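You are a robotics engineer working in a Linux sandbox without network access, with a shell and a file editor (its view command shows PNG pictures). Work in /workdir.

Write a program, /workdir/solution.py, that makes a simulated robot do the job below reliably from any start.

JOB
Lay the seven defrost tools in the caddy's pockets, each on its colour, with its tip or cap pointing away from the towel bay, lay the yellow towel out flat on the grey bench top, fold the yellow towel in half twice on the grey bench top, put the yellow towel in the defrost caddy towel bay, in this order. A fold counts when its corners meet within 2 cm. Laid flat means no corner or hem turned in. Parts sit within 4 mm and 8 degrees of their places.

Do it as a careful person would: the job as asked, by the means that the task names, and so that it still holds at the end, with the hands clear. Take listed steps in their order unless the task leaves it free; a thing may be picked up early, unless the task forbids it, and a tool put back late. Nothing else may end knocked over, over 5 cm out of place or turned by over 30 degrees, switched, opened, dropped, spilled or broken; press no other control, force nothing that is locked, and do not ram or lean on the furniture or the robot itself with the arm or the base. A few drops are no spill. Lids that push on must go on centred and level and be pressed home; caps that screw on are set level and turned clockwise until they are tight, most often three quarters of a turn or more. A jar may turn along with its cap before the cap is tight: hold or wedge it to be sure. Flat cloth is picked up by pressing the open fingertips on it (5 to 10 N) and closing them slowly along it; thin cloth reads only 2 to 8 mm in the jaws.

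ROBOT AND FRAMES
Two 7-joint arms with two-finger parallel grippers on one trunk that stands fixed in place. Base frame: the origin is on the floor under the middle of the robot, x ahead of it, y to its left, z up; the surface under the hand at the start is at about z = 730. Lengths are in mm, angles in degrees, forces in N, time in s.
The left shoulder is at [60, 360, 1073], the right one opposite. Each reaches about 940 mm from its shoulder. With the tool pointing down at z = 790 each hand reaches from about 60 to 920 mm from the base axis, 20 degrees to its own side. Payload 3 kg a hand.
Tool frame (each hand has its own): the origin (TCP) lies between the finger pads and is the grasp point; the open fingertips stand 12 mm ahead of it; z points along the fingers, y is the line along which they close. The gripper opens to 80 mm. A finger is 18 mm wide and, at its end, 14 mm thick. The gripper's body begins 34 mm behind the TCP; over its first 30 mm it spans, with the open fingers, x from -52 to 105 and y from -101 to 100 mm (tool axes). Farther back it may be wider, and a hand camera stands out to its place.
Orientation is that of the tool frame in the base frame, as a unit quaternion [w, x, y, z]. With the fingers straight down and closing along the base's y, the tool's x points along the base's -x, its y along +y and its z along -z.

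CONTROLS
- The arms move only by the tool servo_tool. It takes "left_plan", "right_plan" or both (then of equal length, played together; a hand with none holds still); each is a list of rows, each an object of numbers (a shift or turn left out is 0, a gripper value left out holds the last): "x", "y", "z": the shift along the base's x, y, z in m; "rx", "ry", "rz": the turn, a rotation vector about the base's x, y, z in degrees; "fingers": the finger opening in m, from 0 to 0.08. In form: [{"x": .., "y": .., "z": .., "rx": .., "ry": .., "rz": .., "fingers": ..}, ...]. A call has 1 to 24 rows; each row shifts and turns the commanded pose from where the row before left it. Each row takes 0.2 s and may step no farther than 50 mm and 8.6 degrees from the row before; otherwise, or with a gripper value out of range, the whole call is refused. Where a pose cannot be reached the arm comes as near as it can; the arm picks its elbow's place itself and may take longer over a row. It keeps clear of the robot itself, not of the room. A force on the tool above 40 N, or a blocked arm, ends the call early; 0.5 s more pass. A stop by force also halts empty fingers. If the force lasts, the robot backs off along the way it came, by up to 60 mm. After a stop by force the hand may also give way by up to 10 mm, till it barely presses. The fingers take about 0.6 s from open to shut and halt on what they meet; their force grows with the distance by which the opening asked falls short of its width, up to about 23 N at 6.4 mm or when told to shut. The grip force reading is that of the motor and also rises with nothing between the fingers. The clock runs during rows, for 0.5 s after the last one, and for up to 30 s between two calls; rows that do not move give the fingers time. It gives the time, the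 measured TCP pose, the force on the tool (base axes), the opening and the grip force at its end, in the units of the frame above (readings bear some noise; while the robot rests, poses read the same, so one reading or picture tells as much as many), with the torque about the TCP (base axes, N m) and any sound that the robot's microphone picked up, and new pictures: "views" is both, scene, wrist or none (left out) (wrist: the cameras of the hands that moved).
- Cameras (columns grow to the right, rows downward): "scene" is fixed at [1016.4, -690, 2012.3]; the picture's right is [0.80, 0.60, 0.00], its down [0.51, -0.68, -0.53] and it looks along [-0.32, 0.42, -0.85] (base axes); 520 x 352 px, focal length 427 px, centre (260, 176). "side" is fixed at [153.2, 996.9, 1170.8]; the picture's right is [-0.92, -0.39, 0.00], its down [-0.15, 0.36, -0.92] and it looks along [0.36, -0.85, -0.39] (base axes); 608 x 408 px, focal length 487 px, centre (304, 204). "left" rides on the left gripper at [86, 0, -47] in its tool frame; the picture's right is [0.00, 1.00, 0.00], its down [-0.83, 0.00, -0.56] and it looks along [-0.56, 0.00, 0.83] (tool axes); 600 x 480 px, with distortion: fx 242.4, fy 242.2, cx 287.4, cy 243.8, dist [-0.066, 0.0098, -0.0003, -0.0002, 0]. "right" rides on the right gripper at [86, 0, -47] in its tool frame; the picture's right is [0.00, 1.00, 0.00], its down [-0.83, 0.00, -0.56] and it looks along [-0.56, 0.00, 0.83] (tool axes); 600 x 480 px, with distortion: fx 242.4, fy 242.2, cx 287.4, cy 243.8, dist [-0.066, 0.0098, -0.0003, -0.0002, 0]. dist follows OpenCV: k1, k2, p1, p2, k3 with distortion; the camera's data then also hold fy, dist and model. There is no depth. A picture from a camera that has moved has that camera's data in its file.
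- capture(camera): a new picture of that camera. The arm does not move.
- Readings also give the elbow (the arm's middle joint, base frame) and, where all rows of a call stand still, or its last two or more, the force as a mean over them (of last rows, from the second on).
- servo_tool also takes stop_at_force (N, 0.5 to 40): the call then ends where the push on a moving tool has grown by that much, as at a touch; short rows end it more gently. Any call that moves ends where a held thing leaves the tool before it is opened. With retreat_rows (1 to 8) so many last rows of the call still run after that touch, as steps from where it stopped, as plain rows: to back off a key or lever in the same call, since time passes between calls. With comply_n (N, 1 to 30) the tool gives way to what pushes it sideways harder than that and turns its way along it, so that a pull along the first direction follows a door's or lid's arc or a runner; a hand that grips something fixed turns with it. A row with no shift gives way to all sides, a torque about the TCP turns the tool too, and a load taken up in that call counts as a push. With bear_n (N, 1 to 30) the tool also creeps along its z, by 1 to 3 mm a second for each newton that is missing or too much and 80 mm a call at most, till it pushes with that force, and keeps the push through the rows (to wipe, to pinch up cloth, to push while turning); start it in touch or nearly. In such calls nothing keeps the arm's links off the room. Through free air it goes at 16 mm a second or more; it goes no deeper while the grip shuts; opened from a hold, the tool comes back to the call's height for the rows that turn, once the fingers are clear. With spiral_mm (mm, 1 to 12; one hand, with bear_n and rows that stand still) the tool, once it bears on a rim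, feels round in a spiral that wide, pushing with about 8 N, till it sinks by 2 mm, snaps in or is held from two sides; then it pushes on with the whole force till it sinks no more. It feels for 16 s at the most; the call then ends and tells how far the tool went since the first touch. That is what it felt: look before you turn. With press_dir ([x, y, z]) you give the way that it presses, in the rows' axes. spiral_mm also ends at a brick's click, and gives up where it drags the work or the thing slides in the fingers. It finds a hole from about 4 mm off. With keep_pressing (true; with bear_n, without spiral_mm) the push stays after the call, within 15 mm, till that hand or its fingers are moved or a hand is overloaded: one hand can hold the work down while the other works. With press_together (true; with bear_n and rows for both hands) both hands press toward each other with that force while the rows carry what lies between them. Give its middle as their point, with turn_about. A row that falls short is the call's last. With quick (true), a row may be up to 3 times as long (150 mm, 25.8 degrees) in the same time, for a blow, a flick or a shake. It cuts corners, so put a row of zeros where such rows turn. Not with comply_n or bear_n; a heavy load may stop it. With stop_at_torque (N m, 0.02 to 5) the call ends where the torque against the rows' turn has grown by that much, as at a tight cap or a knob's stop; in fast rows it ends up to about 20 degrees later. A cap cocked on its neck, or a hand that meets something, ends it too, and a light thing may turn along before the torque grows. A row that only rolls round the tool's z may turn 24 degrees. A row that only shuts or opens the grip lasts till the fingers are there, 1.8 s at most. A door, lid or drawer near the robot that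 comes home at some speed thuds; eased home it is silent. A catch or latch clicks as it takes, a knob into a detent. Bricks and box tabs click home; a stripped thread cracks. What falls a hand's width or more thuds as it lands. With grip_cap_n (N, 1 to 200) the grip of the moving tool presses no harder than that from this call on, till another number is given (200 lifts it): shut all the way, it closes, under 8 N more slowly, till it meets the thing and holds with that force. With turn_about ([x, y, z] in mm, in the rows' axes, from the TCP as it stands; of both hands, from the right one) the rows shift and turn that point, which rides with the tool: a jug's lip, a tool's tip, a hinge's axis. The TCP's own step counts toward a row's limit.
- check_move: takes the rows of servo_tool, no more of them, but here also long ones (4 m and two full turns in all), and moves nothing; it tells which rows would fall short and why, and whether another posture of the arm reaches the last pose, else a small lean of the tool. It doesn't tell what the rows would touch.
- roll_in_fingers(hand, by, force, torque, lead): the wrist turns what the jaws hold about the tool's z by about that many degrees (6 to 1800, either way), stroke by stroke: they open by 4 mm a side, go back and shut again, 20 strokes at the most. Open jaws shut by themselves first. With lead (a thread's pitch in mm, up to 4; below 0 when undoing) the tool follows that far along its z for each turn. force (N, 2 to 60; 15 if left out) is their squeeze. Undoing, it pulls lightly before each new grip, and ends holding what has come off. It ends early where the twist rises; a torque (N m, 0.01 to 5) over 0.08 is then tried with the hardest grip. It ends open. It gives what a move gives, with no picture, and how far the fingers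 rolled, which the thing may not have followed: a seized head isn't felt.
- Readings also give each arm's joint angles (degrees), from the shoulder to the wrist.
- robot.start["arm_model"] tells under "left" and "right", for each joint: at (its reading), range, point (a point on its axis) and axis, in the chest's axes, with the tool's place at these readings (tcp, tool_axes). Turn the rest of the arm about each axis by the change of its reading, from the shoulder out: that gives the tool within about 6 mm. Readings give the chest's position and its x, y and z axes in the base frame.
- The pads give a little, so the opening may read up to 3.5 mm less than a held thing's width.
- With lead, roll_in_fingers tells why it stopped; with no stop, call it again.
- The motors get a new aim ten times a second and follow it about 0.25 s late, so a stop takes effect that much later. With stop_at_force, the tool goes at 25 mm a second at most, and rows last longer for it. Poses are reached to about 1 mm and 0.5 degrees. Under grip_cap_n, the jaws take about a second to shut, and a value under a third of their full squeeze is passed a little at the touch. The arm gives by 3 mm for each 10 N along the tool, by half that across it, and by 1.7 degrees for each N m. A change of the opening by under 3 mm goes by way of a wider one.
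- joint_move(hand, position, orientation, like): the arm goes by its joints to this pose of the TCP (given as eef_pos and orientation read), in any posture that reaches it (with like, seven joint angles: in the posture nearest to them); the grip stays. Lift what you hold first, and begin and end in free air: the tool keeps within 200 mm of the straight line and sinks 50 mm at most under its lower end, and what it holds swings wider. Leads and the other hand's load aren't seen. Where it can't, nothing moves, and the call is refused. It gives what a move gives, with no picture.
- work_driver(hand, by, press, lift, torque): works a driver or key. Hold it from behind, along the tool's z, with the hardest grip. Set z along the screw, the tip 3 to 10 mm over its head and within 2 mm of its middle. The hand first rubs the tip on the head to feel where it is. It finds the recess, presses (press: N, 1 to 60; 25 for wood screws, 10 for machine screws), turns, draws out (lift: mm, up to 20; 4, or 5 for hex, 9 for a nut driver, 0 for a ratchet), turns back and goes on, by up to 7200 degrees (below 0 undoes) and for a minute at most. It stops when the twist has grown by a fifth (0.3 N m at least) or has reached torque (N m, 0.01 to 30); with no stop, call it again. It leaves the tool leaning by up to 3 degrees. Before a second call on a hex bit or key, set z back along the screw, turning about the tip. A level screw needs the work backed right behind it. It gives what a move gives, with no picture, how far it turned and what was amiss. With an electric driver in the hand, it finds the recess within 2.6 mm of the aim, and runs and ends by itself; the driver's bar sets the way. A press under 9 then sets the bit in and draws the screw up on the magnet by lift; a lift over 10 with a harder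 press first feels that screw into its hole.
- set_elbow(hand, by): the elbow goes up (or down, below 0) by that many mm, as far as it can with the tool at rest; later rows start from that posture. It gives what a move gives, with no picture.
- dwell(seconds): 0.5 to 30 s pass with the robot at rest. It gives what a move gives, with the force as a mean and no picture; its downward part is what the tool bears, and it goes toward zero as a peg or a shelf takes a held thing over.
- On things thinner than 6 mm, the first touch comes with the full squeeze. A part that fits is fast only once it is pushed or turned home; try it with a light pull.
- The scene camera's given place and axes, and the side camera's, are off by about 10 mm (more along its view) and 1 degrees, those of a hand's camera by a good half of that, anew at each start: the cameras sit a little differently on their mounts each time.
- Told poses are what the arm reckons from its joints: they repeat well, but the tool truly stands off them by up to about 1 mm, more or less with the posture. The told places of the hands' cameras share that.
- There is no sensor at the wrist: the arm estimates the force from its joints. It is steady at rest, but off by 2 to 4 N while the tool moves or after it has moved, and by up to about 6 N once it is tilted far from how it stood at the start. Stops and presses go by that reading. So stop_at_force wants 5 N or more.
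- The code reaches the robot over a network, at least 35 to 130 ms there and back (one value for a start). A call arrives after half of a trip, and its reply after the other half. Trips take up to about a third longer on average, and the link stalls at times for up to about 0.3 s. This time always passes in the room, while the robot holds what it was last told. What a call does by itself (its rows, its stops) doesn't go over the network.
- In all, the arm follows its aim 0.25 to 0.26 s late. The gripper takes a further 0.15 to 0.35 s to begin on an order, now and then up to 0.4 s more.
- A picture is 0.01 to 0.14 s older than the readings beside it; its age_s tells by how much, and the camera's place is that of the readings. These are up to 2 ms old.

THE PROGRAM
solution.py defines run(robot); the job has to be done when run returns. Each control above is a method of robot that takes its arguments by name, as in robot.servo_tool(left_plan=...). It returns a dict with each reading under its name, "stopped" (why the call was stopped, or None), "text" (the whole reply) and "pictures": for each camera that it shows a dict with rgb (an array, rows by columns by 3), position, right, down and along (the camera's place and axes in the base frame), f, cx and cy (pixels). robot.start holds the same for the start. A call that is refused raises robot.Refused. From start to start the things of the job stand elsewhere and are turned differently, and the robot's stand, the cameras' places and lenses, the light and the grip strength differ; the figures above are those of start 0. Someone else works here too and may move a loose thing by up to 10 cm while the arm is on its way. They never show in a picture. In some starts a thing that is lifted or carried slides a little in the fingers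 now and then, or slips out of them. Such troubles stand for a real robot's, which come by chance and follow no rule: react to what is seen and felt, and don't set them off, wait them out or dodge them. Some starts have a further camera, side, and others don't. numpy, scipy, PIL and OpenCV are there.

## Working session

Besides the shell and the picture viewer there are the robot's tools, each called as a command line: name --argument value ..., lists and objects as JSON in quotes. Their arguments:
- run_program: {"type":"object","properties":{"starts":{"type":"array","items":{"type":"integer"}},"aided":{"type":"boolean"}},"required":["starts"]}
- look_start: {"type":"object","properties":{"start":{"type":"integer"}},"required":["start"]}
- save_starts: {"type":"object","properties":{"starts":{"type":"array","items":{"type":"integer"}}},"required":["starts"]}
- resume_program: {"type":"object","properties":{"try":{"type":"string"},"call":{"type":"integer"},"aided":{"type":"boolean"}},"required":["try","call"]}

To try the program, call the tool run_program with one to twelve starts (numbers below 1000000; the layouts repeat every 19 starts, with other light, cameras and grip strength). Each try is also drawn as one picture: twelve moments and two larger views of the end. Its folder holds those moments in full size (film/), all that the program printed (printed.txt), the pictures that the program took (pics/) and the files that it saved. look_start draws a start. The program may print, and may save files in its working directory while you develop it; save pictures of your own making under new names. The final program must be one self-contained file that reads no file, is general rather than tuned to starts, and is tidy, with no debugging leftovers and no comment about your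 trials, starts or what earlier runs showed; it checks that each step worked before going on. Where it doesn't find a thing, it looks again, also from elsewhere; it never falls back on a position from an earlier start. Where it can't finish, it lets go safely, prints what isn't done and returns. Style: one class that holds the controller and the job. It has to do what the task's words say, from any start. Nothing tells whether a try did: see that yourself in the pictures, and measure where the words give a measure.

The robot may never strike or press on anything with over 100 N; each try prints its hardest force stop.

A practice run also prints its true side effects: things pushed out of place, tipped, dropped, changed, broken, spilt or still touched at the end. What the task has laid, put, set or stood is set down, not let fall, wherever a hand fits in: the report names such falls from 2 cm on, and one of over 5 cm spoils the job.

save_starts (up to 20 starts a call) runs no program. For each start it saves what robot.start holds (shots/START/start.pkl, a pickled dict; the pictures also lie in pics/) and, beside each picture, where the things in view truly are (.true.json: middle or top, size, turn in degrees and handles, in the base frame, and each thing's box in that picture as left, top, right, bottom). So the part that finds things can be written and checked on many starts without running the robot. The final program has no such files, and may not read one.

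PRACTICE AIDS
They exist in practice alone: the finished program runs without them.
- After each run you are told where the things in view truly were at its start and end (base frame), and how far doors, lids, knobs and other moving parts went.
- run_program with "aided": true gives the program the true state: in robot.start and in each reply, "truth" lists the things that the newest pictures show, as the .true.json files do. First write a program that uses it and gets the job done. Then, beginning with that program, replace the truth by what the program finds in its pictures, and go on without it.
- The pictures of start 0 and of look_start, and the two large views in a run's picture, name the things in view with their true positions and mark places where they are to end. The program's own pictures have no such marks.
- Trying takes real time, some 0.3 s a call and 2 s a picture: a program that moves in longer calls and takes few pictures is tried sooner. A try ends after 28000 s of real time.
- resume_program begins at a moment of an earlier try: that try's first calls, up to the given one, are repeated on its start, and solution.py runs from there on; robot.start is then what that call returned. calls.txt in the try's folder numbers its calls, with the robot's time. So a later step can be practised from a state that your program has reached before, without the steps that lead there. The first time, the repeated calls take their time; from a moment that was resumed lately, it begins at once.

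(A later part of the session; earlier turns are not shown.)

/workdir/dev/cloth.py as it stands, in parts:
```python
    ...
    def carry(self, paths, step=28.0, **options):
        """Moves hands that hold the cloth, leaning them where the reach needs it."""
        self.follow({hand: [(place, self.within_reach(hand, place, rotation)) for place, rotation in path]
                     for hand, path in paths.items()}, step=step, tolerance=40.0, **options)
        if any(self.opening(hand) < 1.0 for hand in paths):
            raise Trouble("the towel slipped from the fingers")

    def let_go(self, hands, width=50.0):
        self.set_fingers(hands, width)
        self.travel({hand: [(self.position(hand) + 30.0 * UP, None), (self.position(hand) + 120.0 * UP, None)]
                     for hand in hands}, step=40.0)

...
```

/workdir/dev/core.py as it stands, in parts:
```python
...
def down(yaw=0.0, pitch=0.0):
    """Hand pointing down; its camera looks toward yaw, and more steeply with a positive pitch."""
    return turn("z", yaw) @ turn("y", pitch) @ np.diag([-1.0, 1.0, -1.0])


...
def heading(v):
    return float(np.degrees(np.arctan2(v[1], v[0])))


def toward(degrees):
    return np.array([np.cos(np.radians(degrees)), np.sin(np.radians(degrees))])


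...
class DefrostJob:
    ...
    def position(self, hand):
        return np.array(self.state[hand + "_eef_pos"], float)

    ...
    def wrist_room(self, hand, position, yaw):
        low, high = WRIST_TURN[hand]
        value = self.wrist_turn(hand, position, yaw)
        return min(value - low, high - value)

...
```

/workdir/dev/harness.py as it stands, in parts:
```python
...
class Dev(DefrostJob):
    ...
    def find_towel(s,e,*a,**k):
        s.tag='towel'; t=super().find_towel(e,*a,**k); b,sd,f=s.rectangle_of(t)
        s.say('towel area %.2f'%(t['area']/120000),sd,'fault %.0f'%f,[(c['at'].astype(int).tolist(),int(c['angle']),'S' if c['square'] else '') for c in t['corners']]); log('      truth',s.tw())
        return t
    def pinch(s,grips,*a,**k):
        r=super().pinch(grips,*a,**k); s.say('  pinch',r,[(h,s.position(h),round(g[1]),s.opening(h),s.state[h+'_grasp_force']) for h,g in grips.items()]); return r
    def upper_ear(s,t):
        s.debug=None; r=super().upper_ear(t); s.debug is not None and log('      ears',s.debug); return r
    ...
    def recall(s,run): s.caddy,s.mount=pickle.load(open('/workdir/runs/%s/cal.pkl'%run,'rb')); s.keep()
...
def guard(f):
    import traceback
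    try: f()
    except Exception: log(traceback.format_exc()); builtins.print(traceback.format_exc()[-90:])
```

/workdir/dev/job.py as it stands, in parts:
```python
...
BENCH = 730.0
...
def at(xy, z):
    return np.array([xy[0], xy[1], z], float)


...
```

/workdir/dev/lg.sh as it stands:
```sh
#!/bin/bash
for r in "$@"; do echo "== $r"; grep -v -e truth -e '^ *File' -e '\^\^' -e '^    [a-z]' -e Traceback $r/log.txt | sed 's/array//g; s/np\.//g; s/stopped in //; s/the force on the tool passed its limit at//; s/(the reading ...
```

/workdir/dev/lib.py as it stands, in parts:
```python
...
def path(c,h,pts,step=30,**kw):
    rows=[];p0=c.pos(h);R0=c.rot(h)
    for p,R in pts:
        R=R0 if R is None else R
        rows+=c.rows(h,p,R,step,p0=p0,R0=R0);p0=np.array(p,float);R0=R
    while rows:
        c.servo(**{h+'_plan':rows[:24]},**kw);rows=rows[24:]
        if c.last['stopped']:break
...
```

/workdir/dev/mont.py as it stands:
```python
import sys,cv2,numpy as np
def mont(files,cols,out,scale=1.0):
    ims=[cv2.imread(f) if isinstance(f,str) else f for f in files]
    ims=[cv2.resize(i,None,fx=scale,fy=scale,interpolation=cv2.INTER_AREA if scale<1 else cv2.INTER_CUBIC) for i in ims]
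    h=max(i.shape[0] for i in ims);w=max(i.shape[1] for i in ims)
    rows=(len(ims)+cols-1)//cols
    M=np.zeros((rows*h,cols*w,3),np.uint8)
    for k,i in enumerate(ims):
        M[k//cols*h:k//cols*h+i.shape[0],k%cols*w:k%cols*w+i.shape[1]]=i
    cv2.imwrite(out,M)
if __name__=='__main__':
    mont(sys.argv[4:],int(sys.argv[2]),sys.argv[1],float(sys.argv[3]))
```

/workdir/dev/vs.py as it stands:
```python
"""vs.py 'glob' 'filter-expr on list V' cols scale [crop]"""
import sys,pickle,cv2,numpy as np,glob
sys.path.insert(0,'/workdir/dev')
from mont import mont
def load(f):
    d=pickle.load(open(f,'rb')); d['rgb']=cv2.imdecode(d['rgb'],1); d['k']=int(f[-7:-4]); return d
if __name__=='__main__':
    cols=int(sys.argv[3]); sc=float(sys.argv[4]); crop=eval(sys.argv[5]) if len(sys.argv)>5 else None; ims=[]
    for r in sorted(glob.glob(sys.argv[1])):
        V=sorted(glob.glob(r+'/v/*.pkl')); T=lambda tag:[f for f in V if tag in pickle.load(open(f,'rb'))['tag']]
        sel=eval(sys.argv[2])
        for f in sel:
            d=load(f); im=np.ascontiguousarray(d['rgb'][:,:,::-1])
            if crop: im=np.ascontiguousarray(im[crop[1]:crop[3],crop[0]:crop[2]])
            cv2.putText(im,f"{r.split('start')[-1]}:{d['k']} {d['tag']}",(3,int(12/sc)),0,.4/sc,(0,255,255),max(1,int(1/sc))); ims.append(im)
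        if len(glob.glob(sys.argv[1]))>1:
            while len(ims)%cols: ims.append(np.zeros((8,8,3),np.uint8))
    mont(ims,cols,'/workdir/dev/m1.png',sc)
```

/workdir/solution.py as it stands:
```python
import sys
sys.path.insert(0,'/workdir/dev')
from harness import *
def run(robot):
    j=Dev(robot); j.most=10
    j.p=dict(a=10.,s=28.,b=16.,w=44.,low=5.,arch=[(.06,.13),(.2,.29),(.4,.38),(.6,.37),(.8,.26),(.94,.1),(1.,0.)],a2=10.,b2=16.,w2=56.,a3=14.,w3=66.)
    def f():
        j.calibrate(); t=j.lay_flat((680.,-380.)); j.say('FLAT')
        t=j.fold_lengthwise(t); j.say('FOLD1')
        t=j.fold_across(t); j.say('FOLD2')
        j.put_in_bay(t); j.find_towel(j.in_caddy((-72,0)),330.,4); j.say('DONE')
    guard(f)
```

run_program --starts '[1,4,7,13,15,18]' --aided true

```text
start 1: the program ran to its end; ended at 411 s after 175 calls; force stops 0; side effects: none; picture: runs/013_start1/film.png
truly, at the start (base frame, mm): frost scraper middle [565.0, 415.0, 748.0], turned 0.0 degrees; seal brush middle [334.0, 398.0, 748.0], turned 21.0 degrees; de-icer spray middle [448.0, 415.0, 749.0], turned 0.0 degrees; drain bung middle [637.0, 568.0, 741.0], turned -31.0 degrees; door wedge middle [625.0, 370.0, 750.0], turned 0.0 degrees; probe thermometer middle [678.0, 415.0, 748.0], turned 0.0 degrees; seal wax stick middle [503.0, 530.0, 740.0], turned 100.0 degrees; yellow towel middle [694.0, -405.0, 755.0], its own corners [[593.0, -375.0, 739.0], [705.0, -418.0, 733.0], [794.0, -495.0, 733.0], [617.0, -382.0, 749.0]], 22% lying open; grey bench top top [725.0, -275.0, 730.0], turned -90.0 degrees; defrost caddy towel bay top [463.0, 170.0, 734.0], turned -90.0 degrees; defrost caddy middle [535.0, 170.0, 742.0], turned -90.0 degrees;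 tool board middle [535.0, 415.0, 734.0], turned -90.0 degrees; leaflet middle [883.0, 150.0, 863.0], turned -101.0 degrees
truly, at the end (base frame, mm): frost scraper middle [565.0, 415.0, 748.0], turned 0.0 degrees; seal brush middle [334.0, 398.0, 748.0], turned 21.0 degrees; de-icer spray middle [448.0, 415.0, 749.0], turned 0.0 degrees; drain bung middle [637.0, 568.0, 741.0], turned -31.0 degrees; door wedge middle [625.0, 370.0, 750.0], turned 0.0 degrees; probe thermometer middle [678.0, 415.0, 748.0], turned 0.0 degrees; seal wax stick middle [503.0, 530.0, 740.0], turned 100.0 degrees; yellow towel middle [506.0, -285.0, 738.0], its own corners [[470.0, -359.0, 733.0], [510.0, -35.0, 734.0], [575.0, -218.0, 733.0], [480.0, -529.0, 733.0]], 57% lying open; grey bench top top [725.0, -275.0, 730.0], turned -90.0 degrees; defrost caddy towel bay top [463.0, 170.0, 734.0], turned -90.0 degrees; defrost caddy middle [535.0, 170.0, 742.0], turned -90.0 degrees; tool board middle [535.0, 415.0, 734.0], turned -90.0 degrees; leaflet middle [883.0, 150.0, 863.0], turned -101.0 degrees
Trouble("the towel could not be laid flat")
job.Trouble: the towel could not be laid flat

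start 4: the program ran to its end; ended at 419 s after 187 calls; force stops 3, the hardest at 40 N; side effects: none; picture: runs/013_start4/film.png
truly, at the start (base frame, mm): frost scraper middle [664.0, 406.0, 748.0], turned 1.0 degrees; seal brush middle [485.0, 459.0, 753.0], turned -88.0 degrees; de-icer spray middle [560.0, 580.0, 741.0], turned 36.0 degrees; drain bung middle [724.0, 447.0, 749.0], turned 1.0 degrees; door wedge middle [450.0, 406.0, 747.0], turned 141.0 degrees; probe thermometer middle [777.0, 408.0, 748.0], turned 1.0 degrees; seal wax stick middle [602.0, 405.0, 748.0], turned 1.0 degrees; yellow towel middle [850.0, -343.0, 758.0], its own corners [[813.0, -245.0, 736.0], [851.0, -368.0, 733.0], [877.0, -471.0, 734.0], [804.0, -284.0, 762.0]], 19% lying open; grey bench top top [825.0, -275.0, 730.0], turned -90.0 degrees; defrost caddy towel bay top [563.0, 170.0, 734.0], turned -90.0 degrees; defrost caddy middle [635.0, 170.0, 742.0], turned -90.0 degrees; tool board middle [634.0, 406.0, 734.0], turned -89.0 degrees
truly, at the end (base frame, mm): frost scraper middle [664.0, 406.0, 748.0], turned 1.0 degrees; seal brush middle [485.0, 459.0, 753.0], turned -88.0 degrees; de-icer spray middle [560.0, 580.0, 741.0], turned 36.0 degrees; drain bung middle [724.0, 447.0, 749.0], turned 1.0 degrees; door wedge middle [450.0, 406.0, 747.0], turned 141.0 degrees; probe thermometer middle [777.0, 408.0, 748.0], turned 1.0 degrees; seal wax stick middle [602.0, 405.0, 748.0], turned 1.0 degrees; yellow towel middle [610.0, -298.0, 738.0], its own corners [[725.0, -524.0, 745.0], [597.0, -261.0, 733.0], [607.0, -37.0, 741.0], [625.0, -364.0, 733.0]], 49% lying open; grey bench top top [825.0, -275.0, 730.0], turned -90.0 degrees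; defrost caddy towel bay top [563.0, 170.0, 734.0], turned -90.0 degrees; defrost caddy middle [635.0, 170.0, 742.0], turned -90.0 degrees; tool board middle [634.0, 406.0, 734.0], turned -89.0 degrees
Trouble("the towel could not be laid flat")
job.Trouble: the towel could not be laid flat

start 7: the program ran to its end; ended at 383 s after 176 calls; force stops 1, the hardest at 40 N; side effects: none; picture: runs/013_start7/film.png
truly, at the start (base frame, mm): frost scraper middle [521.0, 335.0, 748.0], turned -177.0 degrees; seal brush middle [393.0, 513.0, 745.0], turned -85.0 degrees; de-icer spray middle [594.0, 539.0, 741.0], turned -47.0 degrees; drain bung middle [289.0, 369.0, 745.0], turned 106.0 degrees; door wedge middle [336.0, 295.0, 750.0], turned -117.0 degrees; probe thermometer middle [628.0, 365.0, 748.0], turned 0.0 degrees; seal wax stick middle [404.0, 361.0, 748.0], turned -105.0 degrees; yellow towel middle [686.0, -401.0, 758.0], its own corners [[587.0, -367.0, 736.0], [700.0, -411.0, 733.0], [789.0, -485.0, 733.0], [613.0, -383.0, 753.0]], 21% lying open; grey bench top top [675.0, -325.0, 730.0], turned -90.0 degrees; defrost caddy towel bay top [413.0, 120.0, 734.0], turned -90.0 degrees; defrost caddy middle [485.0, 120.0, 742.0], turned -90.0 degrees; tool board middle [485.0, 365.0, 734.0], turned -90.0 degrees; leaflet middle [833.0, 93.0, 863.0], turned -101.0 degrees
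truly, at the end (base frame, mm): frost scraper middle [521.0, 335.0, 748.0], turned -177.0 degrees; seal brush middle [393.0, 513.0, 745.0], turned -85.0 degrees; de-icer spray middle [594.0, 539.0, 741.0], turned -47.0 degrees; drain bung middle [289.0, 369.0, 745.0], turned 106.0 degrees; door wedge middle [336.0, 295.0, 750.0], turned -117.0 degrees; probe thermometer middle [628.0, 365.0, 748.0], turned 0.0 degrees; seal wax stick middle [404.0, 361.0, 748.0], turned -105.0 degrees; yellow towel middle [650.0, -310.0, 736.0], its own corners [[851.0, -218.0, 764.0], [532.0, -444.0, 739.0], [414.0, -359.0, 733.0], [705.0, -98.0, 734.0]], 74% lying open; grey bench top top [675.0, -325.0, 730.0], turned -90.0 degrees; defrost caddy towel bay top [413.0, 120.0, 734.0], turned -90.0 degrees; tool board middle [485.0, 365.0, 734.0], turned -90.0 degrees; leaflet middle [833.0, 93.0, 863.0], turned -101.0 degrees
Trouble("the towel could not be laid flat")
job.Trouble: the towel could not be laid flat

start 13: the program ran to its end; ended at 384 s after 170 calls; force stops 2, the hardest at 40 N; side effects: none; picture: runs/013_start13/film.png
truly, at the start (base frame, mm): frost scraper middle [614.0, 373.0, 748.0], turned 3.0 degrees; seal brush middle [446.0, 364.0, 753.0], turned 3.0 degrees; de-icer spray middle [485.0, 379.0, 749.0], turned 3.0 degrees; drain bung middle [536.0, 503.0, 741.0], turned -150.0 degrees; door wedge middle [467.0, 521.0, 742.0], turned -139.0 degrees; probe thermometer middle [752.0, 447.0, 748.0], turned -95.0 degrees; seal wax stick middle [646.0, 523.0, 740.0], turned 171.0 degrees; yellow towel middle [733.0, -473.0, 756.0], its own corners [[654.0, -403.0, 736.0], [737.0, -491.0, 733.0], [797.0, -588.0, 733.0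], [674.0, -435.0, 761.0]], 22% lying open; grey bench top top [775.0, -325.0, 730.0], turned -90.0 degrees; defrost caddy towel bay top [513.0, 120.0, 734.0], turned -90.0 degrees; tool board middle [584.0, 371.0, 734.0], turned -87.0 degrees; defrost caddy middle [585.0, 120.0, 742.0], turned -90.0 degrees; leaflet middle [922.0, 129.0, 863.0], turned -104.0 degrees
truly, at the end (base frame, mm): frost scraper middle [614.0, 373.0, 748.0], turned 3.0 degrees; seal brush middle [446.0, 364.0, 753.0], turned 3.0 degrees; de-icer spray middle [485.0, 379.0, 749.0], turned 3.0 degrees; drain bung middle [536.0, 503.0, 741.0], turned -150.0 degrees; door wedge middle [467.0, 521.0, 742.0], turned -139.0 degrees; probe thermometer middle [752.0, 447.0, 748.0], turned -95.0 degrees; seal wax stick middle [646.0, 523.0, 740.0], turned 171.0 degrees; yellow towel middle [543.0, -311.0, 738.0], its own corners [[530.0, -223.0, 733.0], [570.0, -547.0, 734.0], [474.0, -457.0, 737.0], [595.0, -145.0, 733.0]], 52% lying open; grey bench top top [775.0, -325.0, 730.0], turned -90.0 degrees; defrost caddy towel bay top [513.0, 120.0, 734.0], turned -90.0 degrees; defrost caddy middle [585.0, 120.0, 742.0], turned -90.0 degrees; tool board middle [584.0, 371.0, 734.0], turned -87.0 degrees; leaflet middle [922.0, 129.0, 863.0], turned -104.0 degrees
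Trouble("the towel could not be laid flat")
job.Trouble: the towel could not be laid flat

start 15: the program ran to its end; ended at 401 s after 166 calls; force stops 3, the hardest at 40 N; side effects: none; picture: runs/013_start15/film.png
truly, at the start (base frame, mm): frost scraper middle [665.0, 415.0, 748.0], turned -4.0 degrees; seal brush middle [496.0, 427.0, 753.0], turned -4.0 degrees; de-icer spray middle [450.0, 423.0, 745.0], turned 173.0 degrees; drain bung middle [599.0, 434.0, 749.0], turned -13.0 degrees; door wedge middle [721.0, 366.0, 750.0], turned -4.0 degrees; probe thermometer middle [661.0, 585.0, 740.0], turned 119.0 degrees; seal wax stick middle [793.0, 517.0, 744.0], turned 177.0 degrees; yellow towel middle [785.0, -393.0, 758.0], its own corners [[714.0, -317.0, 736.0], [793.0, -416.0, 733.0], [859.0, -498.0, 733.0], [722.0, -353.0, 762.0]], 19% lying open; grey bench top top [825.0, -275.0, 730.0], turned -90.0 degrees; defrost caddy towel bay top [563.0, 170.0, 734.0], turned -90.0 degrees; tool board middle [635.0, 417.0, 734.0], turned -94.0 degrees; defrost caddy middle [635.0, 170.0, 742.0], turned -90.0 degrees
truly, at the end (base frame, mm): frost scraper middle [665.0, 415.0, 748.0], turned -4.0 degrees; seal brush middle [496.0, 427.0, 753.0], turned -4.0 degrees; de-icer spray middle [450.0, 423.0, 745.0], turned 173.0 degrees; drain bung middle [599.0, 434.0, 749.0], turned -13.0 degrees; door wedge middle [721.0, 366.0, 750.0], turned -4.0 degrees; probe thermometer middle [661.0, 585.0, 740.0], turned 119.0 degrees; seal wax stick middle [793.0, 517.0, 744.0], turned 177.0 degrees; yellow towel middle [626.0, -292.0, 737.0], its own corners [[476.0, -214.0, 733.0], [679.0, -531.0, 733.0], [491.0, -376.0,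 739.0], [708.0, -54.0, 742.0]], 55% lying open; grey bench top top [825.0, -275.0, 730.0], turned -90.0 degrees; defrost caddy towel bay top [563.0, 170.0, 734.0], turned -90.0 degrees; tool board middle [635.0, 417.0, 734.0], turned -94.0 degrees
Trouble("the towel could not be laid flat")
job.Trouble: the towel could not be laid flat

start 18: the program ran to its end; ended at 406 s after 166 calls; force stops 0; side effects: none; picture: runs/013_start18/film.png
truly, at the start (base frame, mm): frost scraper middle [649.0, 404.0, 748.0], turned 73.0 degrees; seal brush middle [331.0, 458.0, 745.0], turned -2.0 degrees; de-icer spray middle [413.0, 455.0, 749.0], turned -141.0 degrees; drain bung middle [659.0, 499.0, 749.0], turned 27.0 degrees; door wedge middle [583.0, 582.0, 742.0], turned -105.0 degrees; probe thermometer middle [412.0, 618.0, 740.0], turned -76.0 degrees; seal wax stick middle [503.0, 465.0, 748.0], turned 0.0 degrees; yellow towel middle [718.0, -285.0, 758.0], its own corners [[677.0, -190.0, 736.0], [720.0, -312.0, 733.0], [732.0, -424.0, 733.0], [674.0, -233.0, 758.0]], 20% lying open; grey bench top top [725.0, -225.0, 730.0], turned -90.0 degrees; defrost caddy towel bay top [463.0, 220.0, 734.0], turned -90.0 degrees; defrost caddy middle [535.0, 220.0, 742.0], turned -90.0 degrees; tool board middle [535.0, 465.0, 734.0], turned -90.0 degrees; leaflet middle [895.0, 169.0, 863.0], turned -103.0 degrees
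truly, at the end (base frame, mm): frost scraper middle [649.0, 404.0, 748.0], turned 73.0 degrees; seal brush middle [331.0, 458.0, 745.0], turned -2.0 degrees; de-icer spray middle [413.0, 455.0, 749.0], turned -141.0 degrees; drain bung middle [659.0, 499.0, 749.0], turned 27.0 degrees; door wedge middle [583.0, 582.0, 742.0], turned -105.0 degrees; probe thermometer middle [412.0, 618.0, 740.0], turned -76.0 degrees; seal wax stick middle [503.0, 465.0, 748.0], turned 0.0 degrees; yellow towel middle [522.0, -227.0, 737.0], its own corners [[383.0, -142.0, 738.0], [573.0, -476.0, 751.0], [375.0, -296.0, 736.0], [619.0, 6.0, 742.0]], 55% lying open; grey bench top top [725.0, -225.0, 730.0], turned -90.0 degrees; defrost caddy towel bay top [463.0, 220.0, 734.0], turned -90.0 degrees; tool board middle [535.0, 465.0, 734.0], turned -90.0 degrees; defrost caddy middle [535.0, 220.0, 742.0], turned -90.0 degrees
Trouble("the towel could not be laid flat")
job.Trouble: the towel could not be laid flat
```

```bash
cd /workdir; W=150 dev/lg.sh runs/013_* | grep -v -e 'pinch \[\]' -e ears -e forces | sed 's/ \[(\[.*//; s/float64//g' | cut -c1-150; python3 dev/vs.py 'runs/013_*' "T('towel')[-10:]" 10 .36 "(50,0,560,340)"
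```

```text
== runs/013_start1
[8 c19 t35 r62] CAL [534.82, 169.91, -0.01] {'left': [2.56, 0.81, -6.56, -0.44, 0.14, -0.11], 'right': [-3.9, 0.97, 8.01, -0.26, 0.02, 0.4]}
[9 c21 t0 r68] towel area 0.20 [250.2 136.6] fault 45
[9 c21 t0 r68] DRAW [ 645.8 -282.3]
[10 c35 t0 r209] towel area 0.38 [429.2 147.2] fault 67
[10 c35 t0 r209] DRAW [ 582.1 -468.5]
[11 c49 t0 r275] towel area 0.53 [469. 205.1] fault 110
[11 c49 t0 r275] SPREAD
 STOP 57 row 3 (right hand): the held thing left the tool
[11 c57 t133 r320] pinch ['right'] [('left', ([500.3, -65. , 752.8]), -80, 4.9, 7.3), ('right', ([ 521.1, -503.2, 755.4]), 102, 0.0, 33.3)]
[12 c70 t0 r431] towel area 0.54 [487.6 229.5] fault 141
[12 c70 t0 r431] TURN [ 363.5 -354. ] (([589.7, -46.7]), ([ 578.5, -533. ]))
[13 c81 t0 r516] towel area 0.61 [398.2 228.2] fault 82
[13 c81 t0 r516] DRAW [ 627.5 -474.2]
[14 c95 t0 r715] towel area 0.43 [351.1 287.7] fault 223
[14 c95 t0 r715] DRAW [ 606.2 -456.7]
[15 c110 t0 r898] towel area 0.55 [490.1 187.2] fault 96
[15 c110 t0 r898] SPREAD
 STOP 118 row 3 (right hand): the held thing left the tool
[15 c118 t279 r947] pinch ['right'] [('left', ([499.9, -63. , 753.3]), -88, 5.0, 10.3), ('right', ([ 435.8, -493.8, 754.8]), 87, 0.0, 33.6)]
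[16 c131 t0 r1056] towel area 0.52 [484. 216.5] fault 136
[16 c131 t0 r1056] TURN [ 371.4 -355. ] (([589.9, -40.7]), ([ 591.6, -528.5]))
[17 c142 t0 r1104] towel area 0.61 [419.7 239.7] fault 102
[17 c142 t0 r1104] DRAW [ 641.5 -471. ]
 FAIL right want [ 499.8 -830. 1230. ] at [ 501.8 -783.1 1237.5] [-163.8, -37.7, 90.8, 78.4, 37.9, 98.6, -6.1] [269.0, -385.1, 1322.1]
 ['right hand out of reach, approached as far as the arm can: row 1 (row 1: joint 1 at its end (1 is at the shoulder); short by 13.0 mm and 0.0 degree
while laying the towel out: the right hand did not get to its place
[18 c158 t0 r1238] towel area 0.20 [217.4 177.3] fault 69
[18 c158 t0 r1238] DRAW [ 570.2 -467.2]
[18 c164 t381 r1267] pinch ['right'] [('right', ([ 541.2, -463.3, 756.3]), 352, 0.0, 33.0)]
job.Trouble: the towel could not be laid flat

== runs/013_start13
[8 c19 t32 r61] CAL [587.15, 121.62, -0.55] {'left': [0.22, -0.86, 9.98, -0.12, 0.36, 0.74], 'right': [4.93, -1.08, 1.05, 0.2, -0.72, 0.71]}
[9 c21 t0 r68] towel area 0.19 [245. 136.4] fault 57
[9 c21 t0 r68] DRAW [ 721.9 -349. ]
[10 c35 t0 r194] towel area 0.45 [427.9 175.4] fault 100
[10 c35 t0 r194] DRAW [ 517.9 -527.1]
[11 c49 t0 r268] towel area 0.54 [484. 187.] fault 78
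[11 c49 t0 r268] SPREAD
while laying the towel out: the towel slipped from the fingers
[12 c65 t0 r358] towel area 0.49 [423.9 215.3] fault 136
[12 c65 t0 r358] DRAW [ 627.2 -578.7]
 STOP 71 row 2 (right hand): 40 N 
[13 c81 t0 r491] towel area 0.34 [431.8 142.5] fault 62
[13 c81 t0 r491] DRAW [ 480.6 -529.7]
 STOP 88 row 1 (right hand): 40 N 
[14 c98 t0 r701] towel area 0.36 [434.2 162.2] fault 72
[14 c98 t0 r701] DRAW [ 512.1 -469.5]
[15 c111 t0 r863] towel area 0.48 [407.7 168.2] fault 86
[15 c111 t0 r863] DRAW [ 504.9 -517.7]
[15 c117 t262 r897] pinch ['right'] [('right', ([ 521.3, -492.3, 758.1]), 58, 0.0, 31.1)]
[16 c131 t0 r1007] towel area 0.52 [482.6 184.4] fault 86
[16 c131 t0 r1007] SPREAD
[17 c147 t0 r1108] towel area 0.52 [481.1 215.5] fault 132
[17 c147 t0 r1109] TURN [ 442.8 -271.6] (([658.8, -93.2]), ([ 640.9, -573.8]))
[18 c158 t0 r1176] towel area 0.61 [375.8 228. ] fault 59
[18 c158 t0 r1176] DRAW [ 617.1 -505.1]
job.Trouble: the towel could not be laid flat

== runs/013_start15
[8 c19 t34 r59] CAL [635.77, 170.63, -0.02] {'left': [3.24, 0.76, 7.61, -0.5, -0.2, -0.68], 'right': [0.75, -3.33, 2.48, -0.01, -0.64, -0.11]}
[9 c21 t0 r65] towel area 0.19 [233.4 149.1] fault 50
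[9 c21 t0 r65] DRAW [ 786.3 -267.1]
[10 c35 t0 r193] towel area 0.35 [434.7 143.1] fault 67
[10 c35 t0 r193] DRAW [ 673. -467.3]
[11 c49 t0 r273] towel area 0.49 [469.9 199.6] fault 147
[11 c49 t0 r273] SPREAD
 STOP 56 row 1 (left hand): 40 N 
 STOP 57 row 2 (left hand): 40 N 
[12 c65 t0 r347] towel area 0.54 [481.6 239.3] fault 146
[12 c65 t0 r347] TURN [ 458.1 -362.6] (([709.6, -53.6]), ([ 687.5, -528.8]))
[13 c76 t0 r449] towel area 0.60 [442.4 223.9] fault 121
[13 c76 t0 r449] DRAW [ 771.8 -479.3]
[14 c90 t0 r631] towel area 0.48 [410.3 217.6] fault 94
[14 c90 t0 r631] DRAW [ 641.5 -464.8]
[15 c105 t0 r811] towel area 0.53 [481.4 187.1] fault 73
[15 c105 t0 r811] SPREAD
while laying the towel out: the towel slipped from the fingers
[16 c121 t0 r977] towel area 0.47 [412.4 213.8] fault 141
[16 c121 t0 r977] DRAW [ 685.5 -527. ]
[17 c135 t0 r1091] towel area 0.47 [491.7 217.6] fault 154
[17 c135 t0 r1091] SPREAD
 STOP 143 row 2 (left hand): 40 N 
[18 c152 t0 r1201] towel area 0.56 [487.8 246.8] fault 147
[18 c152 t0 r1201] SPREAD
job.Trouble: the towel could not be laid flat

== runs/013_start18
[8 c19 t35 r63] CAL [536.47, 221.36, -0.2] {'left': [2.19, -2.38, -2.04, -0.09, 0.16, -0.12], 'right': [3.3, 3.54, -3.47, -0.6, 0.19, 0.34]}
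[9 c21 t0 r71] towel area 0.20 [263.1 142.6] fault 59
[9 c21 t0 r71] DRAW [ 750.1 -156.5]
[10 c35 t0 r199] towel area 0.34 [427.5 142.7] fault 64
[10 c35 t0 r199] DRAW [ 572.5 -421. ]
[11 c49 t0 r285] towel area 0.50 [480.7 193.7] fault 125
[11 c49 t0 r285] SPREAD
 STOP 57 row 3 (right hand): the held thing left the tool
[11 c57 t134 r316] pinch ['right'] [('left', ([508. , -17.3, 754.4]), -75, 4.8, 37.4), ('right', ([ 486.2, -452.1, 754.7]), 95, 0.0, 29.2)]
[12 c70 t0 r432] towel area 0.44 [487.5 211.3] fault 130
[12 c70 t0 r432] SPREAD
[13 c86 t0 r617] towel area 0.54 [487.4 238.1] fault 144
[13 c86 t0 r617] TURN [ 372.7 -305.8] (([601.3, 14.6]), ([ 609., -472.]))
[14 c98 t0 r749] towel area 0.59 [388.7 232.8] fault 72
[14 c98 t0 r749] DRAW [ 673.3 -415.9]
[15 c112 t0 r933] towel area 0.39 [434.4 179.6] fault 84
[15 c112 t0 r933] DRAW [ 524.5 -429.2]
[16 c127 t0 r1048] towel area 0.52 [490. 213.7] fault 135
[16 c127 t0 r1048] TURN [ 421.6 -347.2] (([519., 21.]), ([ 593.6, -467.1]))
[17 c138 t0 r1110] towel area 0.66 [407.9 211.7] fault 47
[17 c138 t0 r1110] DRAW [ 616.1 -469.2]
[18 c152 t0 r1218] towel area 0.52 [493.1 191.6] fault 110
[18 c152 t0 r1218] SPREAD
job.Trouble: the towel could not be laid flat

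== runs/013_start4
[8 c19 t32 r57] CAL [636.44, 171.13, -0.1] {'left': [0.61, -0.1, -1.55, 0.09, 0.85, 0.27], 'right': [4.25, 1.77, -2.8, -0.12, -0.14, -0.01]}
[9 c21 t0 r64] towel area 0.22 [240.1 162.8] fault 61
[9 c21 t0 r64] DRAW [ 817.6 -246. ]
 STOP 24 row 4 (right hand): the force on the tool changed by as much as was asked
[10 c35 t0 r187] towel area 0.38 [415.1 136. ] fault 27
[10 c35 t0 r187] DRAW [ 663.4 -449.3]
[11 c49 t0 r265] towel area 0.35 [445.3 151. ] fault 64
[11 c49 t0 r265] DRAW [ 595.6 -482. ]
 STOP 55 row 2 (right hand): 40 N 
[12 c65 t0 r345] towel area 0.44 [495.8 169.7] fault 85
[12 c65 t0 r345] SPREAD
 STOP 74 row 1 (left hand): 40 N 
 STOP 75 row 2 (left hand): 40 N 
[13 c83 t0 r482] towel area 0.54 [495.1 226. ] fault 143
[13 c83 t0 r482] TURN [ 492.4 -372. ] (([707.2, -34.2]), ([ 700.3, -527.5]))
[14 c94 t0 r589] towel area 0.79 [399.4 294.7] fault 65
[14 c94 t0 r589] SPREAD
 STOP 102 row 3 (left hand): the held thing left the tool
[14 c102 t222 r676] pinch ['left'] [('left', ([ 518.9, -223.6, 755.8]), -8, 0.0, 20.9), ('right', ([ 739.4, -502.7, 753.4]), 86, 4.8, 27.0)]
[15 c115 t0 r846] towel area 0.95 [402.2 298.4] fault 13
[15 c115 t0 r846] SPREAD
 STOP 124 row 3 (right hand): the held thing left the tool
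[15 c124 t270 r900] pinch ['right'] [('left', ([703.2, -59.2, 756. ]), -129, 4.2, 27.1), ('right', ([ 717.7, -414.4, 754.7]), 315, 0.0, 21.2)]
[16 c137 t0 r1005] towel area 0.95 [400.3 298.4] fault 13
[16 c137 t0 r1005] SPREAD
 STOP 145 row 3 (left hand): the held thing left the tool
[16 c145 t320 r1045] pinch ['left'] [('left', ([496.9, -75.3, 755.2]), -43, 0.0, 21.3), ('right', ([ 516. , -432.6, 754.1]), 53, 4.5, 27.0)]
[17 c158 t0 r1135] towel area 0.94 [399.3 302.7] fault 16
[17 c158 t0 r1135] SPREAD
[18 c174 t0 r1233] towel area 0.95 [401.2 298.6] fault 10
[18 c174 t0 r1233] DRAW [ 478.4 -443.1]
job.Trouble: the towel could not be laid flat

== runs/013_start7
[8 c19 t32 r62] CAL [484.98, 119.32, 0.85] {'left': [1.43, -0.93, -6.63, -0.48, 0.89, -0.92], 'right': [-1.05, 5.83, -2.27, 0.51, 0.42, -0.89]}
[9 c21 t0 r70] towel area 0.19 [248.9 130.7] fault 48
[9 c21 t0 r70] DRAW [ 631.2 -284.7]
[10 c36 t0 r187] towel area 0.30 [423.9 126.1] fault 77
[10 c36 t0 r187] DRAW [ 526.8 -522.5]
 STOP 42 row 2 (right hand): 40 N 
[11 c52 t0 r264] towel area 0.57 [488.2 199.3] fault 84
[11 c52 t0 r264] SPREAD
 STOP 60 row 3 (left hand): the held thing left the tool
[11 c60 t124 r297] pinch ['left'] [('left', ([ 486.5, -130.9, 753.9]), -99, 0.0, 21.5), ('right', ([ 466.9, -566.7, 756.3]), 78, 3.5, 10.6)]
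 STOP 68 row 11 (right hand): the held thing left the tool
 FAIL left want [ 270. -118.3 1030. ] at [ 373.9 -125.7 939.7] [15.3, 20.4, 43.4, 119.1, -18.8, 47.3, -24.9] [206.1, 262.0, 1347.9]
 FAIL right want [ 270. -554.3 1030. ] at [ 364.8 -559.1 941. ] [-52.6, -19.7, 21.3, 160.6, 11.8, 38.3, -125.8] [63.0, -313.9, 1395.8]
 []
while laying the towel out: row 11 (right hand): the held thing left the tool
[12 c74 t0 r356] towel area 0.37 [370.4 174.6] fault 85
[12 c74 t0 r356] DRAW [ 349.6 -469.2]
[13 c88 t0 r487] towel area 0.55 [491.5 171.2] fault 84
[13 c88 t0 r487] SPREAD
 STOP 97 row 3 (right hand): the held thing left the tool
[13 c97 t202 r569] pinch ['right'] [('left', ([ 467.7, -123.5, 752.9]), -96, 3.7, 27.7), ('right', ([ 469.6, -562.2, 754.8]), 80, 0.0, 21.8)]
[14 c111 t0 r755] towel area 0.53 [484.6 225.3] fault 139
[14 c111 t0 r756] TURN [ 361.7 -276.3] (([575. , -91.1]), ([ 596.1, -577.5]))
[15 c122 t0 r853] towel area 0.62 [417.2 236.7] fault 81
[15 c122 t0 r853] DRAW [ 579.5 -507.7]
[16 c136 t0 r971] towel area 0.47 [440.3 190.9] fault 93
[16 c136 t0 r971] DRAW [ 532.2 -532.6]
[17 c150 t0 r1070] towel area 0.46 [469.6 178.6] fault 95
[17 c150 t0 r1070] SPREAD
[18 c166 t0 r1211] towel area 0.54 [490.9 235.5] fault 147
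[18 c166 t0 r1211] TURN [ 373.2 -268.6] (([594.2, -87.2]), ([ 591. , -577.5]))
job.Trouble: the towel could not be laid flat
```

View /workdir/dev/m1.png

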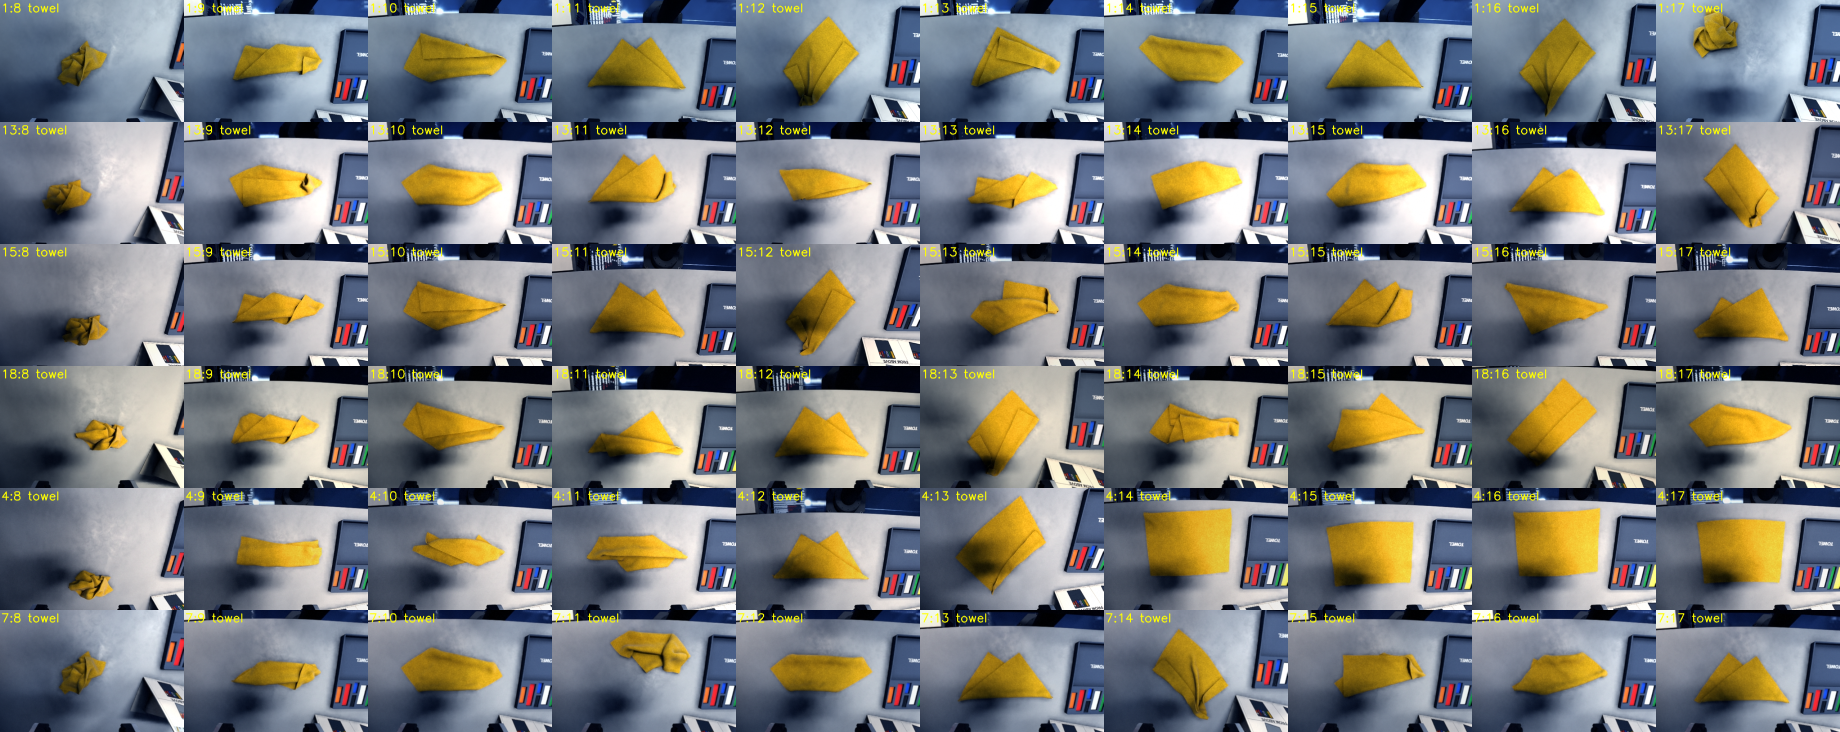

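```bash
cd /workdir; cat > dev/e1.py <<'E'
from harness import *
def page(j,ear,ends,across,inset,arc,w=44.):
    n=toward(heading(ends[1]-ends[0])+90); yaw=heading(n)+(90 if across else 0)
    if j.wrist_room('right',ear['at'],yaw)<25: yaw-=180
    for k in range(3):
        if not j.pinch({'right':(ear['at']+(inset+5*k)*ear['inward'],yaw)},w): break
    g=j.position('right')[:2]; r=n@(ends[0]-g)
    j.carry({'right':[(at(g+n*a*r,BENCH+26+u*r),down(yaw)) for a,u in arc]},step=30.); j.let_go(['right'])
    return (ends[0]+ends[1])/2
MID=[(.12,.25),(.45,.55),(1.,.7),(1.5,.55),(1.88,.25),(2.08,0)]
LOW=[(.12,.12),(.5,.22),(1.5,.22),(1.9,.12),(2.1,0)]
def go(robot,run,across,inset,arc):
    j=Dev(robot); j.recall(run)
    def f():
        t=j.find_towel((470.,-300.)); ear,ends=j.upper_ear(t)
        j.find_towel(page(j,ear,ends,across,inset,arc))
    guard(f)
E
cat > dev/sol.sh <<'E'
#!/bin/bash
printf "import sys\nsys.path.insert(0,'/workdir/dev')\nfrom $1 import *\ndef run(robot):\n    $2\n" > /workdir/solution.py
E
chmod +x dev/sol.sh; dev/sol.sh e1 "go(robot,'013_start1',True,26,MID)"
```

```text
(no output)
```

resume_program --try "013_start1" --call 70 --aided true

```text
start 1: the program ran to its end; ended at 196 s after 14 calls; force stops 0; side effects: none; picture: runs/014_start1/film.png
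truly, at the start (base frame, mm): frost scraper middle [565.0, 415.0, 748.0], turned 0.0 degrees; seal brush middle [334.0, 398.0, 748.0], turned 21.0 degrees; de-icer spray middle [448.0, 415.0, 749.0], turned 0.0 degrees; drain bung middle [637.0, 568.0, 741.0], turned -31.0 degrees; door wedge middle [625.0, 370.0, 750.0], turned 0.0 degrees; probe thermometer middle [678.0, 415.0, 748.0], turned 0.0 degrees; seal wax stick middle [503.0, 530.0, 740.0], turned 100.0 degrees; yellow towel middle [694.0, -405.0, 755.0], its own corners [[593.0, -375.0, 739.0], [705.0, -418.0, 733.0], [794.0, -495.0, 733.0], [617.0, -382.0, 749.0]], 22% lying open; grey bench top top [725.0, -275.0, 730.0], turned -90.0 degrees; defrost caddy towel bay top [463.0, 170.0, 734.0], turned -90.0 degrees; defrost caddy middle [535.0, 170.0, 742.0], turned -90.0 degrees; tool board middle [535.0, 415.0, 734.0], turned -90.0 degrees; leaflet middle [883.0, 150.0, 863.0], turned -101.0 degrees
truly, at the end (base frame, mm): frost scraper middle [565.0, 415.0, 748.0], turned 0.0 degrees; seal brush middle [334.0, 398.0, 748.0], turned 21.0 degrees; de-icer spray middle [448.0, 415.0, 749.0], turned 0.0 degrees; drain bung middle [637.0, 568.0, 741.0], turned -31.0 degrees; door wedge middle [625.0, 370.0, 750.0], turned 0.0 degrees; probe thermometer middle [678.0, 415.0, 748.0], turned 0.0 degrees; seal wax stick middle [503.0, 530.0, 740.0], turned 100.0 degrees; yellow towel middle [601.0, -294.0, 733.0], its own corners [[834.0, -361.0, 744.0], [600.0, -47.0, 735.0], [365.0, -229.0, 735.0], [611.0, -540.0, 733.0]], 100% lying open; grey bench top top [725.0, -275.0, 730.0], turned -90.0 degrees; defrost caddy towel bay top [463.0, 170.0, 734.0], turned -90.0 degrees; tool board middle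 [535.0, 415.0, 734.0], turned -90.0 degrees; defrost caddy middle [535.0, 170.0, 742.0], turned -90.0 degrees
```

```bash
cd /workdir; dev/sol.sh e1 "go(robot,'013_start1',True,26,LOW)"
```

```text
(no output)
```

resume_program --try "013_start1" --call 70 --aided true

```text
start 1: the program ran to its end; ended at 194 s after 13 calls; force stops 0; side effects: none; picture: runs/015_start1/film.png
truly, at the start (base frame, mm): frost scraper middle [565.0, 415.0, 748.0], turned 0.0 degrees; seal brush middle [334.0, 398.0, 748.0], turned 21.0 degrees; de-icer spray middle [448.0, 415.0, 749.0], turned 0.0 degrees; drain bung middle [637.0, 568.0, 741.0], turned -31.0 degrees; door wedge middle [625.0, 370.0, 750.0], turned 0.0 degrees; probe thermometer middle [678.0, 415.0, 748.0], turned 0.0 degrees; seal wax stick middle [503.0, 530.0, 740.0], turned 100.0 degrees; yellow towel middle [694.0, -405.0, 755.0], its own corners [[593.0, -375.0, 739.0], [705.0, -418.0, 733.0], [794.0, -495.0, 733.0], [617.0, -382.0, 749.0]], 22% lying open; grey bench top top [725.0, -275.0, 730.0], turned -90.0 degrees; defrost caddy towel bay top [463.0, 170.0, 734.0], turned -90.0 degrees; defrost caddy middle [535.0, 170.0, 742.0], turned -90.0 degrees; tool board middle [535.0, 415.0, 734.0], turned -90.0 degrees; leaflet middle [883.0, 150.0, 863.0], turned -101.0 degrees
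truly, at the end (base frame, mm): frost scraper middle [565.0, 415.0, 748.0], turned 0.0 degrees; seal brush middle [334.0, 398.0, 748.0], turned 21.0 degrees; de-icer spray middle [448.0, 415.0, 749.0], turned 0.0 degrees; drain bung middle [637.0, 568.0, 741.0], turned -31.0 degrees; door wedge middle [625.0, 370.0, 750.0], turned 0.0 degrees; probe thermometer middle [678.0, 415.0, 748.0], turned 0.0 degrees; seal wax stick middle [503.0, 530.0, 740.0], turned 100.0 degrees; yellow towel middle [604.0, -295.0, 733.0], its own corners [[837.0, -359.0, 747.0], [603.0, -47.0, 735.0], [369.0, -230.0, 735.0], [616.0, -541.0, 733.0]], 100% lying open; grey bench top top [725.0, -275.0, 730.0], turned -90.0 degrees; defrost caddy towel bay top [463.0, 170.0, 734.0], turned -90.0 degrees; tool board middle [535.0, 415.0, 734.0], turned -90.0 degrees; defrost caddy middle [535.0, 170.0, 742.0], turned -90.0 degrees
```

```bash
cd /workdir; dev/sol.sh e1 "go(robot,'013_start1',False,30,LOW)"
```

```text
(no output)
```

resume_program --try "013_start1" --call 70 --aided true

```text
start 1: the program ran to its end; ended at 192 s after 13 calls; force stops 0; side effects: none; picture: runs/016_start1/film.png
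truly, at the start (base frame, mm): frost scraper middle [565.0, 415.0, 748.0], turned 0.0 degrees; seal brush middle [334.0, 398.0, 748.0], turned 21.0 degrees; de-icer spray middle [448.0, 415.0, 749.0], turned 0.0 degrees; drain bung middle [637.0, 568.0, 741.0], turned -31.0 degrees; door wedge middle [625.0, 370.0, 750.0], turned 0.0 degrees; probe thermometer middle [678.0, 415.0, 748.0], turned 0.0 degrees; seal wax stick middle [503.0, 530.0, 740.0], turned 100.0 degrees; yellow towel middle [694.0, -405.0, 755.0], its own corners [[593.0, -375.0, 739.0], [705.0, -418.0, 733.0], [794.0, -495.0, 733.0], [617.0, -382.0, 749.0]], 22% lying open; grey bench top top [725.0, -275.0, 730.0], turned -90.0 degrees; defrost caddy towel bay top [463.0, 170.0, 734.0], turned -90.0 degrees; defrost caddy middle [535.0, 170.0, 742.0], turned -90.0 degrees; tool board middle [535.0, 415.0, 734.0], turned -90.0 degrees; leaflet middle [883.0, 150.0, 863.0], turned -101.0 degrees
truly, at the end (base frame, mm): frost scraper middle [565.0, 415.0, 748.0], turned 0.0 degrees; seal brush middle [334.0, 398.0, 748.0], turned 21.0 degrees; de-icer spray middle [448.0, 415.0, 749.0], turned 0.0 degrees; drain bung middle [637.0, 568.0, 741.0], turned -31.0 degrees; door wedge middle [625.0, 370.0, 750.0], turned 0.0 degrees; probe thermometer middle [678.0, 415.0, 748.0], turned 0.0 degrees; seal wax stick middle [503.0, 530.0, 740.0], turned 100.0 degrees; yellow towel middle [649.0, -309.0, 734.0], its own corners [[763.0, -388.0, 738.0], [637.0, -64.0, 735.0], [412.0, -258.0, 735.0], [677.0, -553.0, 733.0]], 95% lying open; grey bench top top [725.0, -275.0, 730.0], turned -90.0 degrees; defrost caddy towel bay top [463.0, 170.0, 734.0], turned -90.0 degrees; tool board middle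 [535.0, 415.0, 734.0], turned -90.0 degrees; defrost caddy middle [535.0, 170.0, 742.0], turned -90.0 degrees
```

```bash
cd /workdir; W=150 dev/lg.sh runs/01[456]_* | grep -v ears; python3 dev/vs.py 'runs/01[456]_*' "V[-1:]" 1 .7 "(50,0,560,340)"; python3 -c "
import cv2,numpy as np
m=cv2.imread('dev/m1.png'); cv2.imwrite('dev/m1.png',np.hstack(np.array_split(m[:len(m)//3*3],3)))"
```

```text
== runs/014_start1
[1 c2 t0 r3] towel area 0.54 [487.6 229.1] fault 140 [([363, -353], 90, 'S'), ([577, -533], 50, ''), ([589, -45], 60, ''), ([357, -226], 92, 'S')]
[1 c9 t185 r75] pinch [] [('right', ([ 389.1, -351.2, 757.6]), 89, 4.1, 9.4)]
[2 c14 t0 r131] towel area 0.97 [399.6 301. ] fault 9 [([608, -538], 90, 'S'), ([836, -364], 81, 'S'), ([598, -45], 87, 'S'), ([361, -227], 92, 'S')]
== runs/015_start1
[1 c2 t0 r4] towel area 0.54 [488. 229.3] fault 141 [([363, -353], 91, 'S'), ([578, -533], 50, ''), ([589, -45], 60, ''), ([357, -226], 92, 'S')]
[1 c8 t183 r78] pinch [] [('right', ([ 389.5, -350.4, 757.4]), 89, 4.1, 10.4)]
[2 c13 t0 r123] towel area 0.97 [399. 301.7] fault 9 [([613, -538], 88, 'S'), ([841, -361], 81, 'S'), ([601, -44], 83, 'S'), ([365, -228], 92, 'S')]
== runs/016_start1
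[1 c2 t0 r2] towel area 0.54 [487.1 229.4] fault 140 [([363, -353], 90, 'S'), ([578, -532], 52, ''), ([589, -45], 60, ''), ([357, -226], 92, 'S')]
[1 c8 t178 r20] pinch [] [('right', ([ 393.1, -350.6, 757.5]), -1, 4.3, 43.1)]
[2 c13 t0 r47] towel area 0.92 [399.8 299.3] fault 69 [([409, -256], 92, 'S'), ([674, -551], 86, 'S'), ([833, -404], 119, ''), ([636, -62], 87, 'S')]
```

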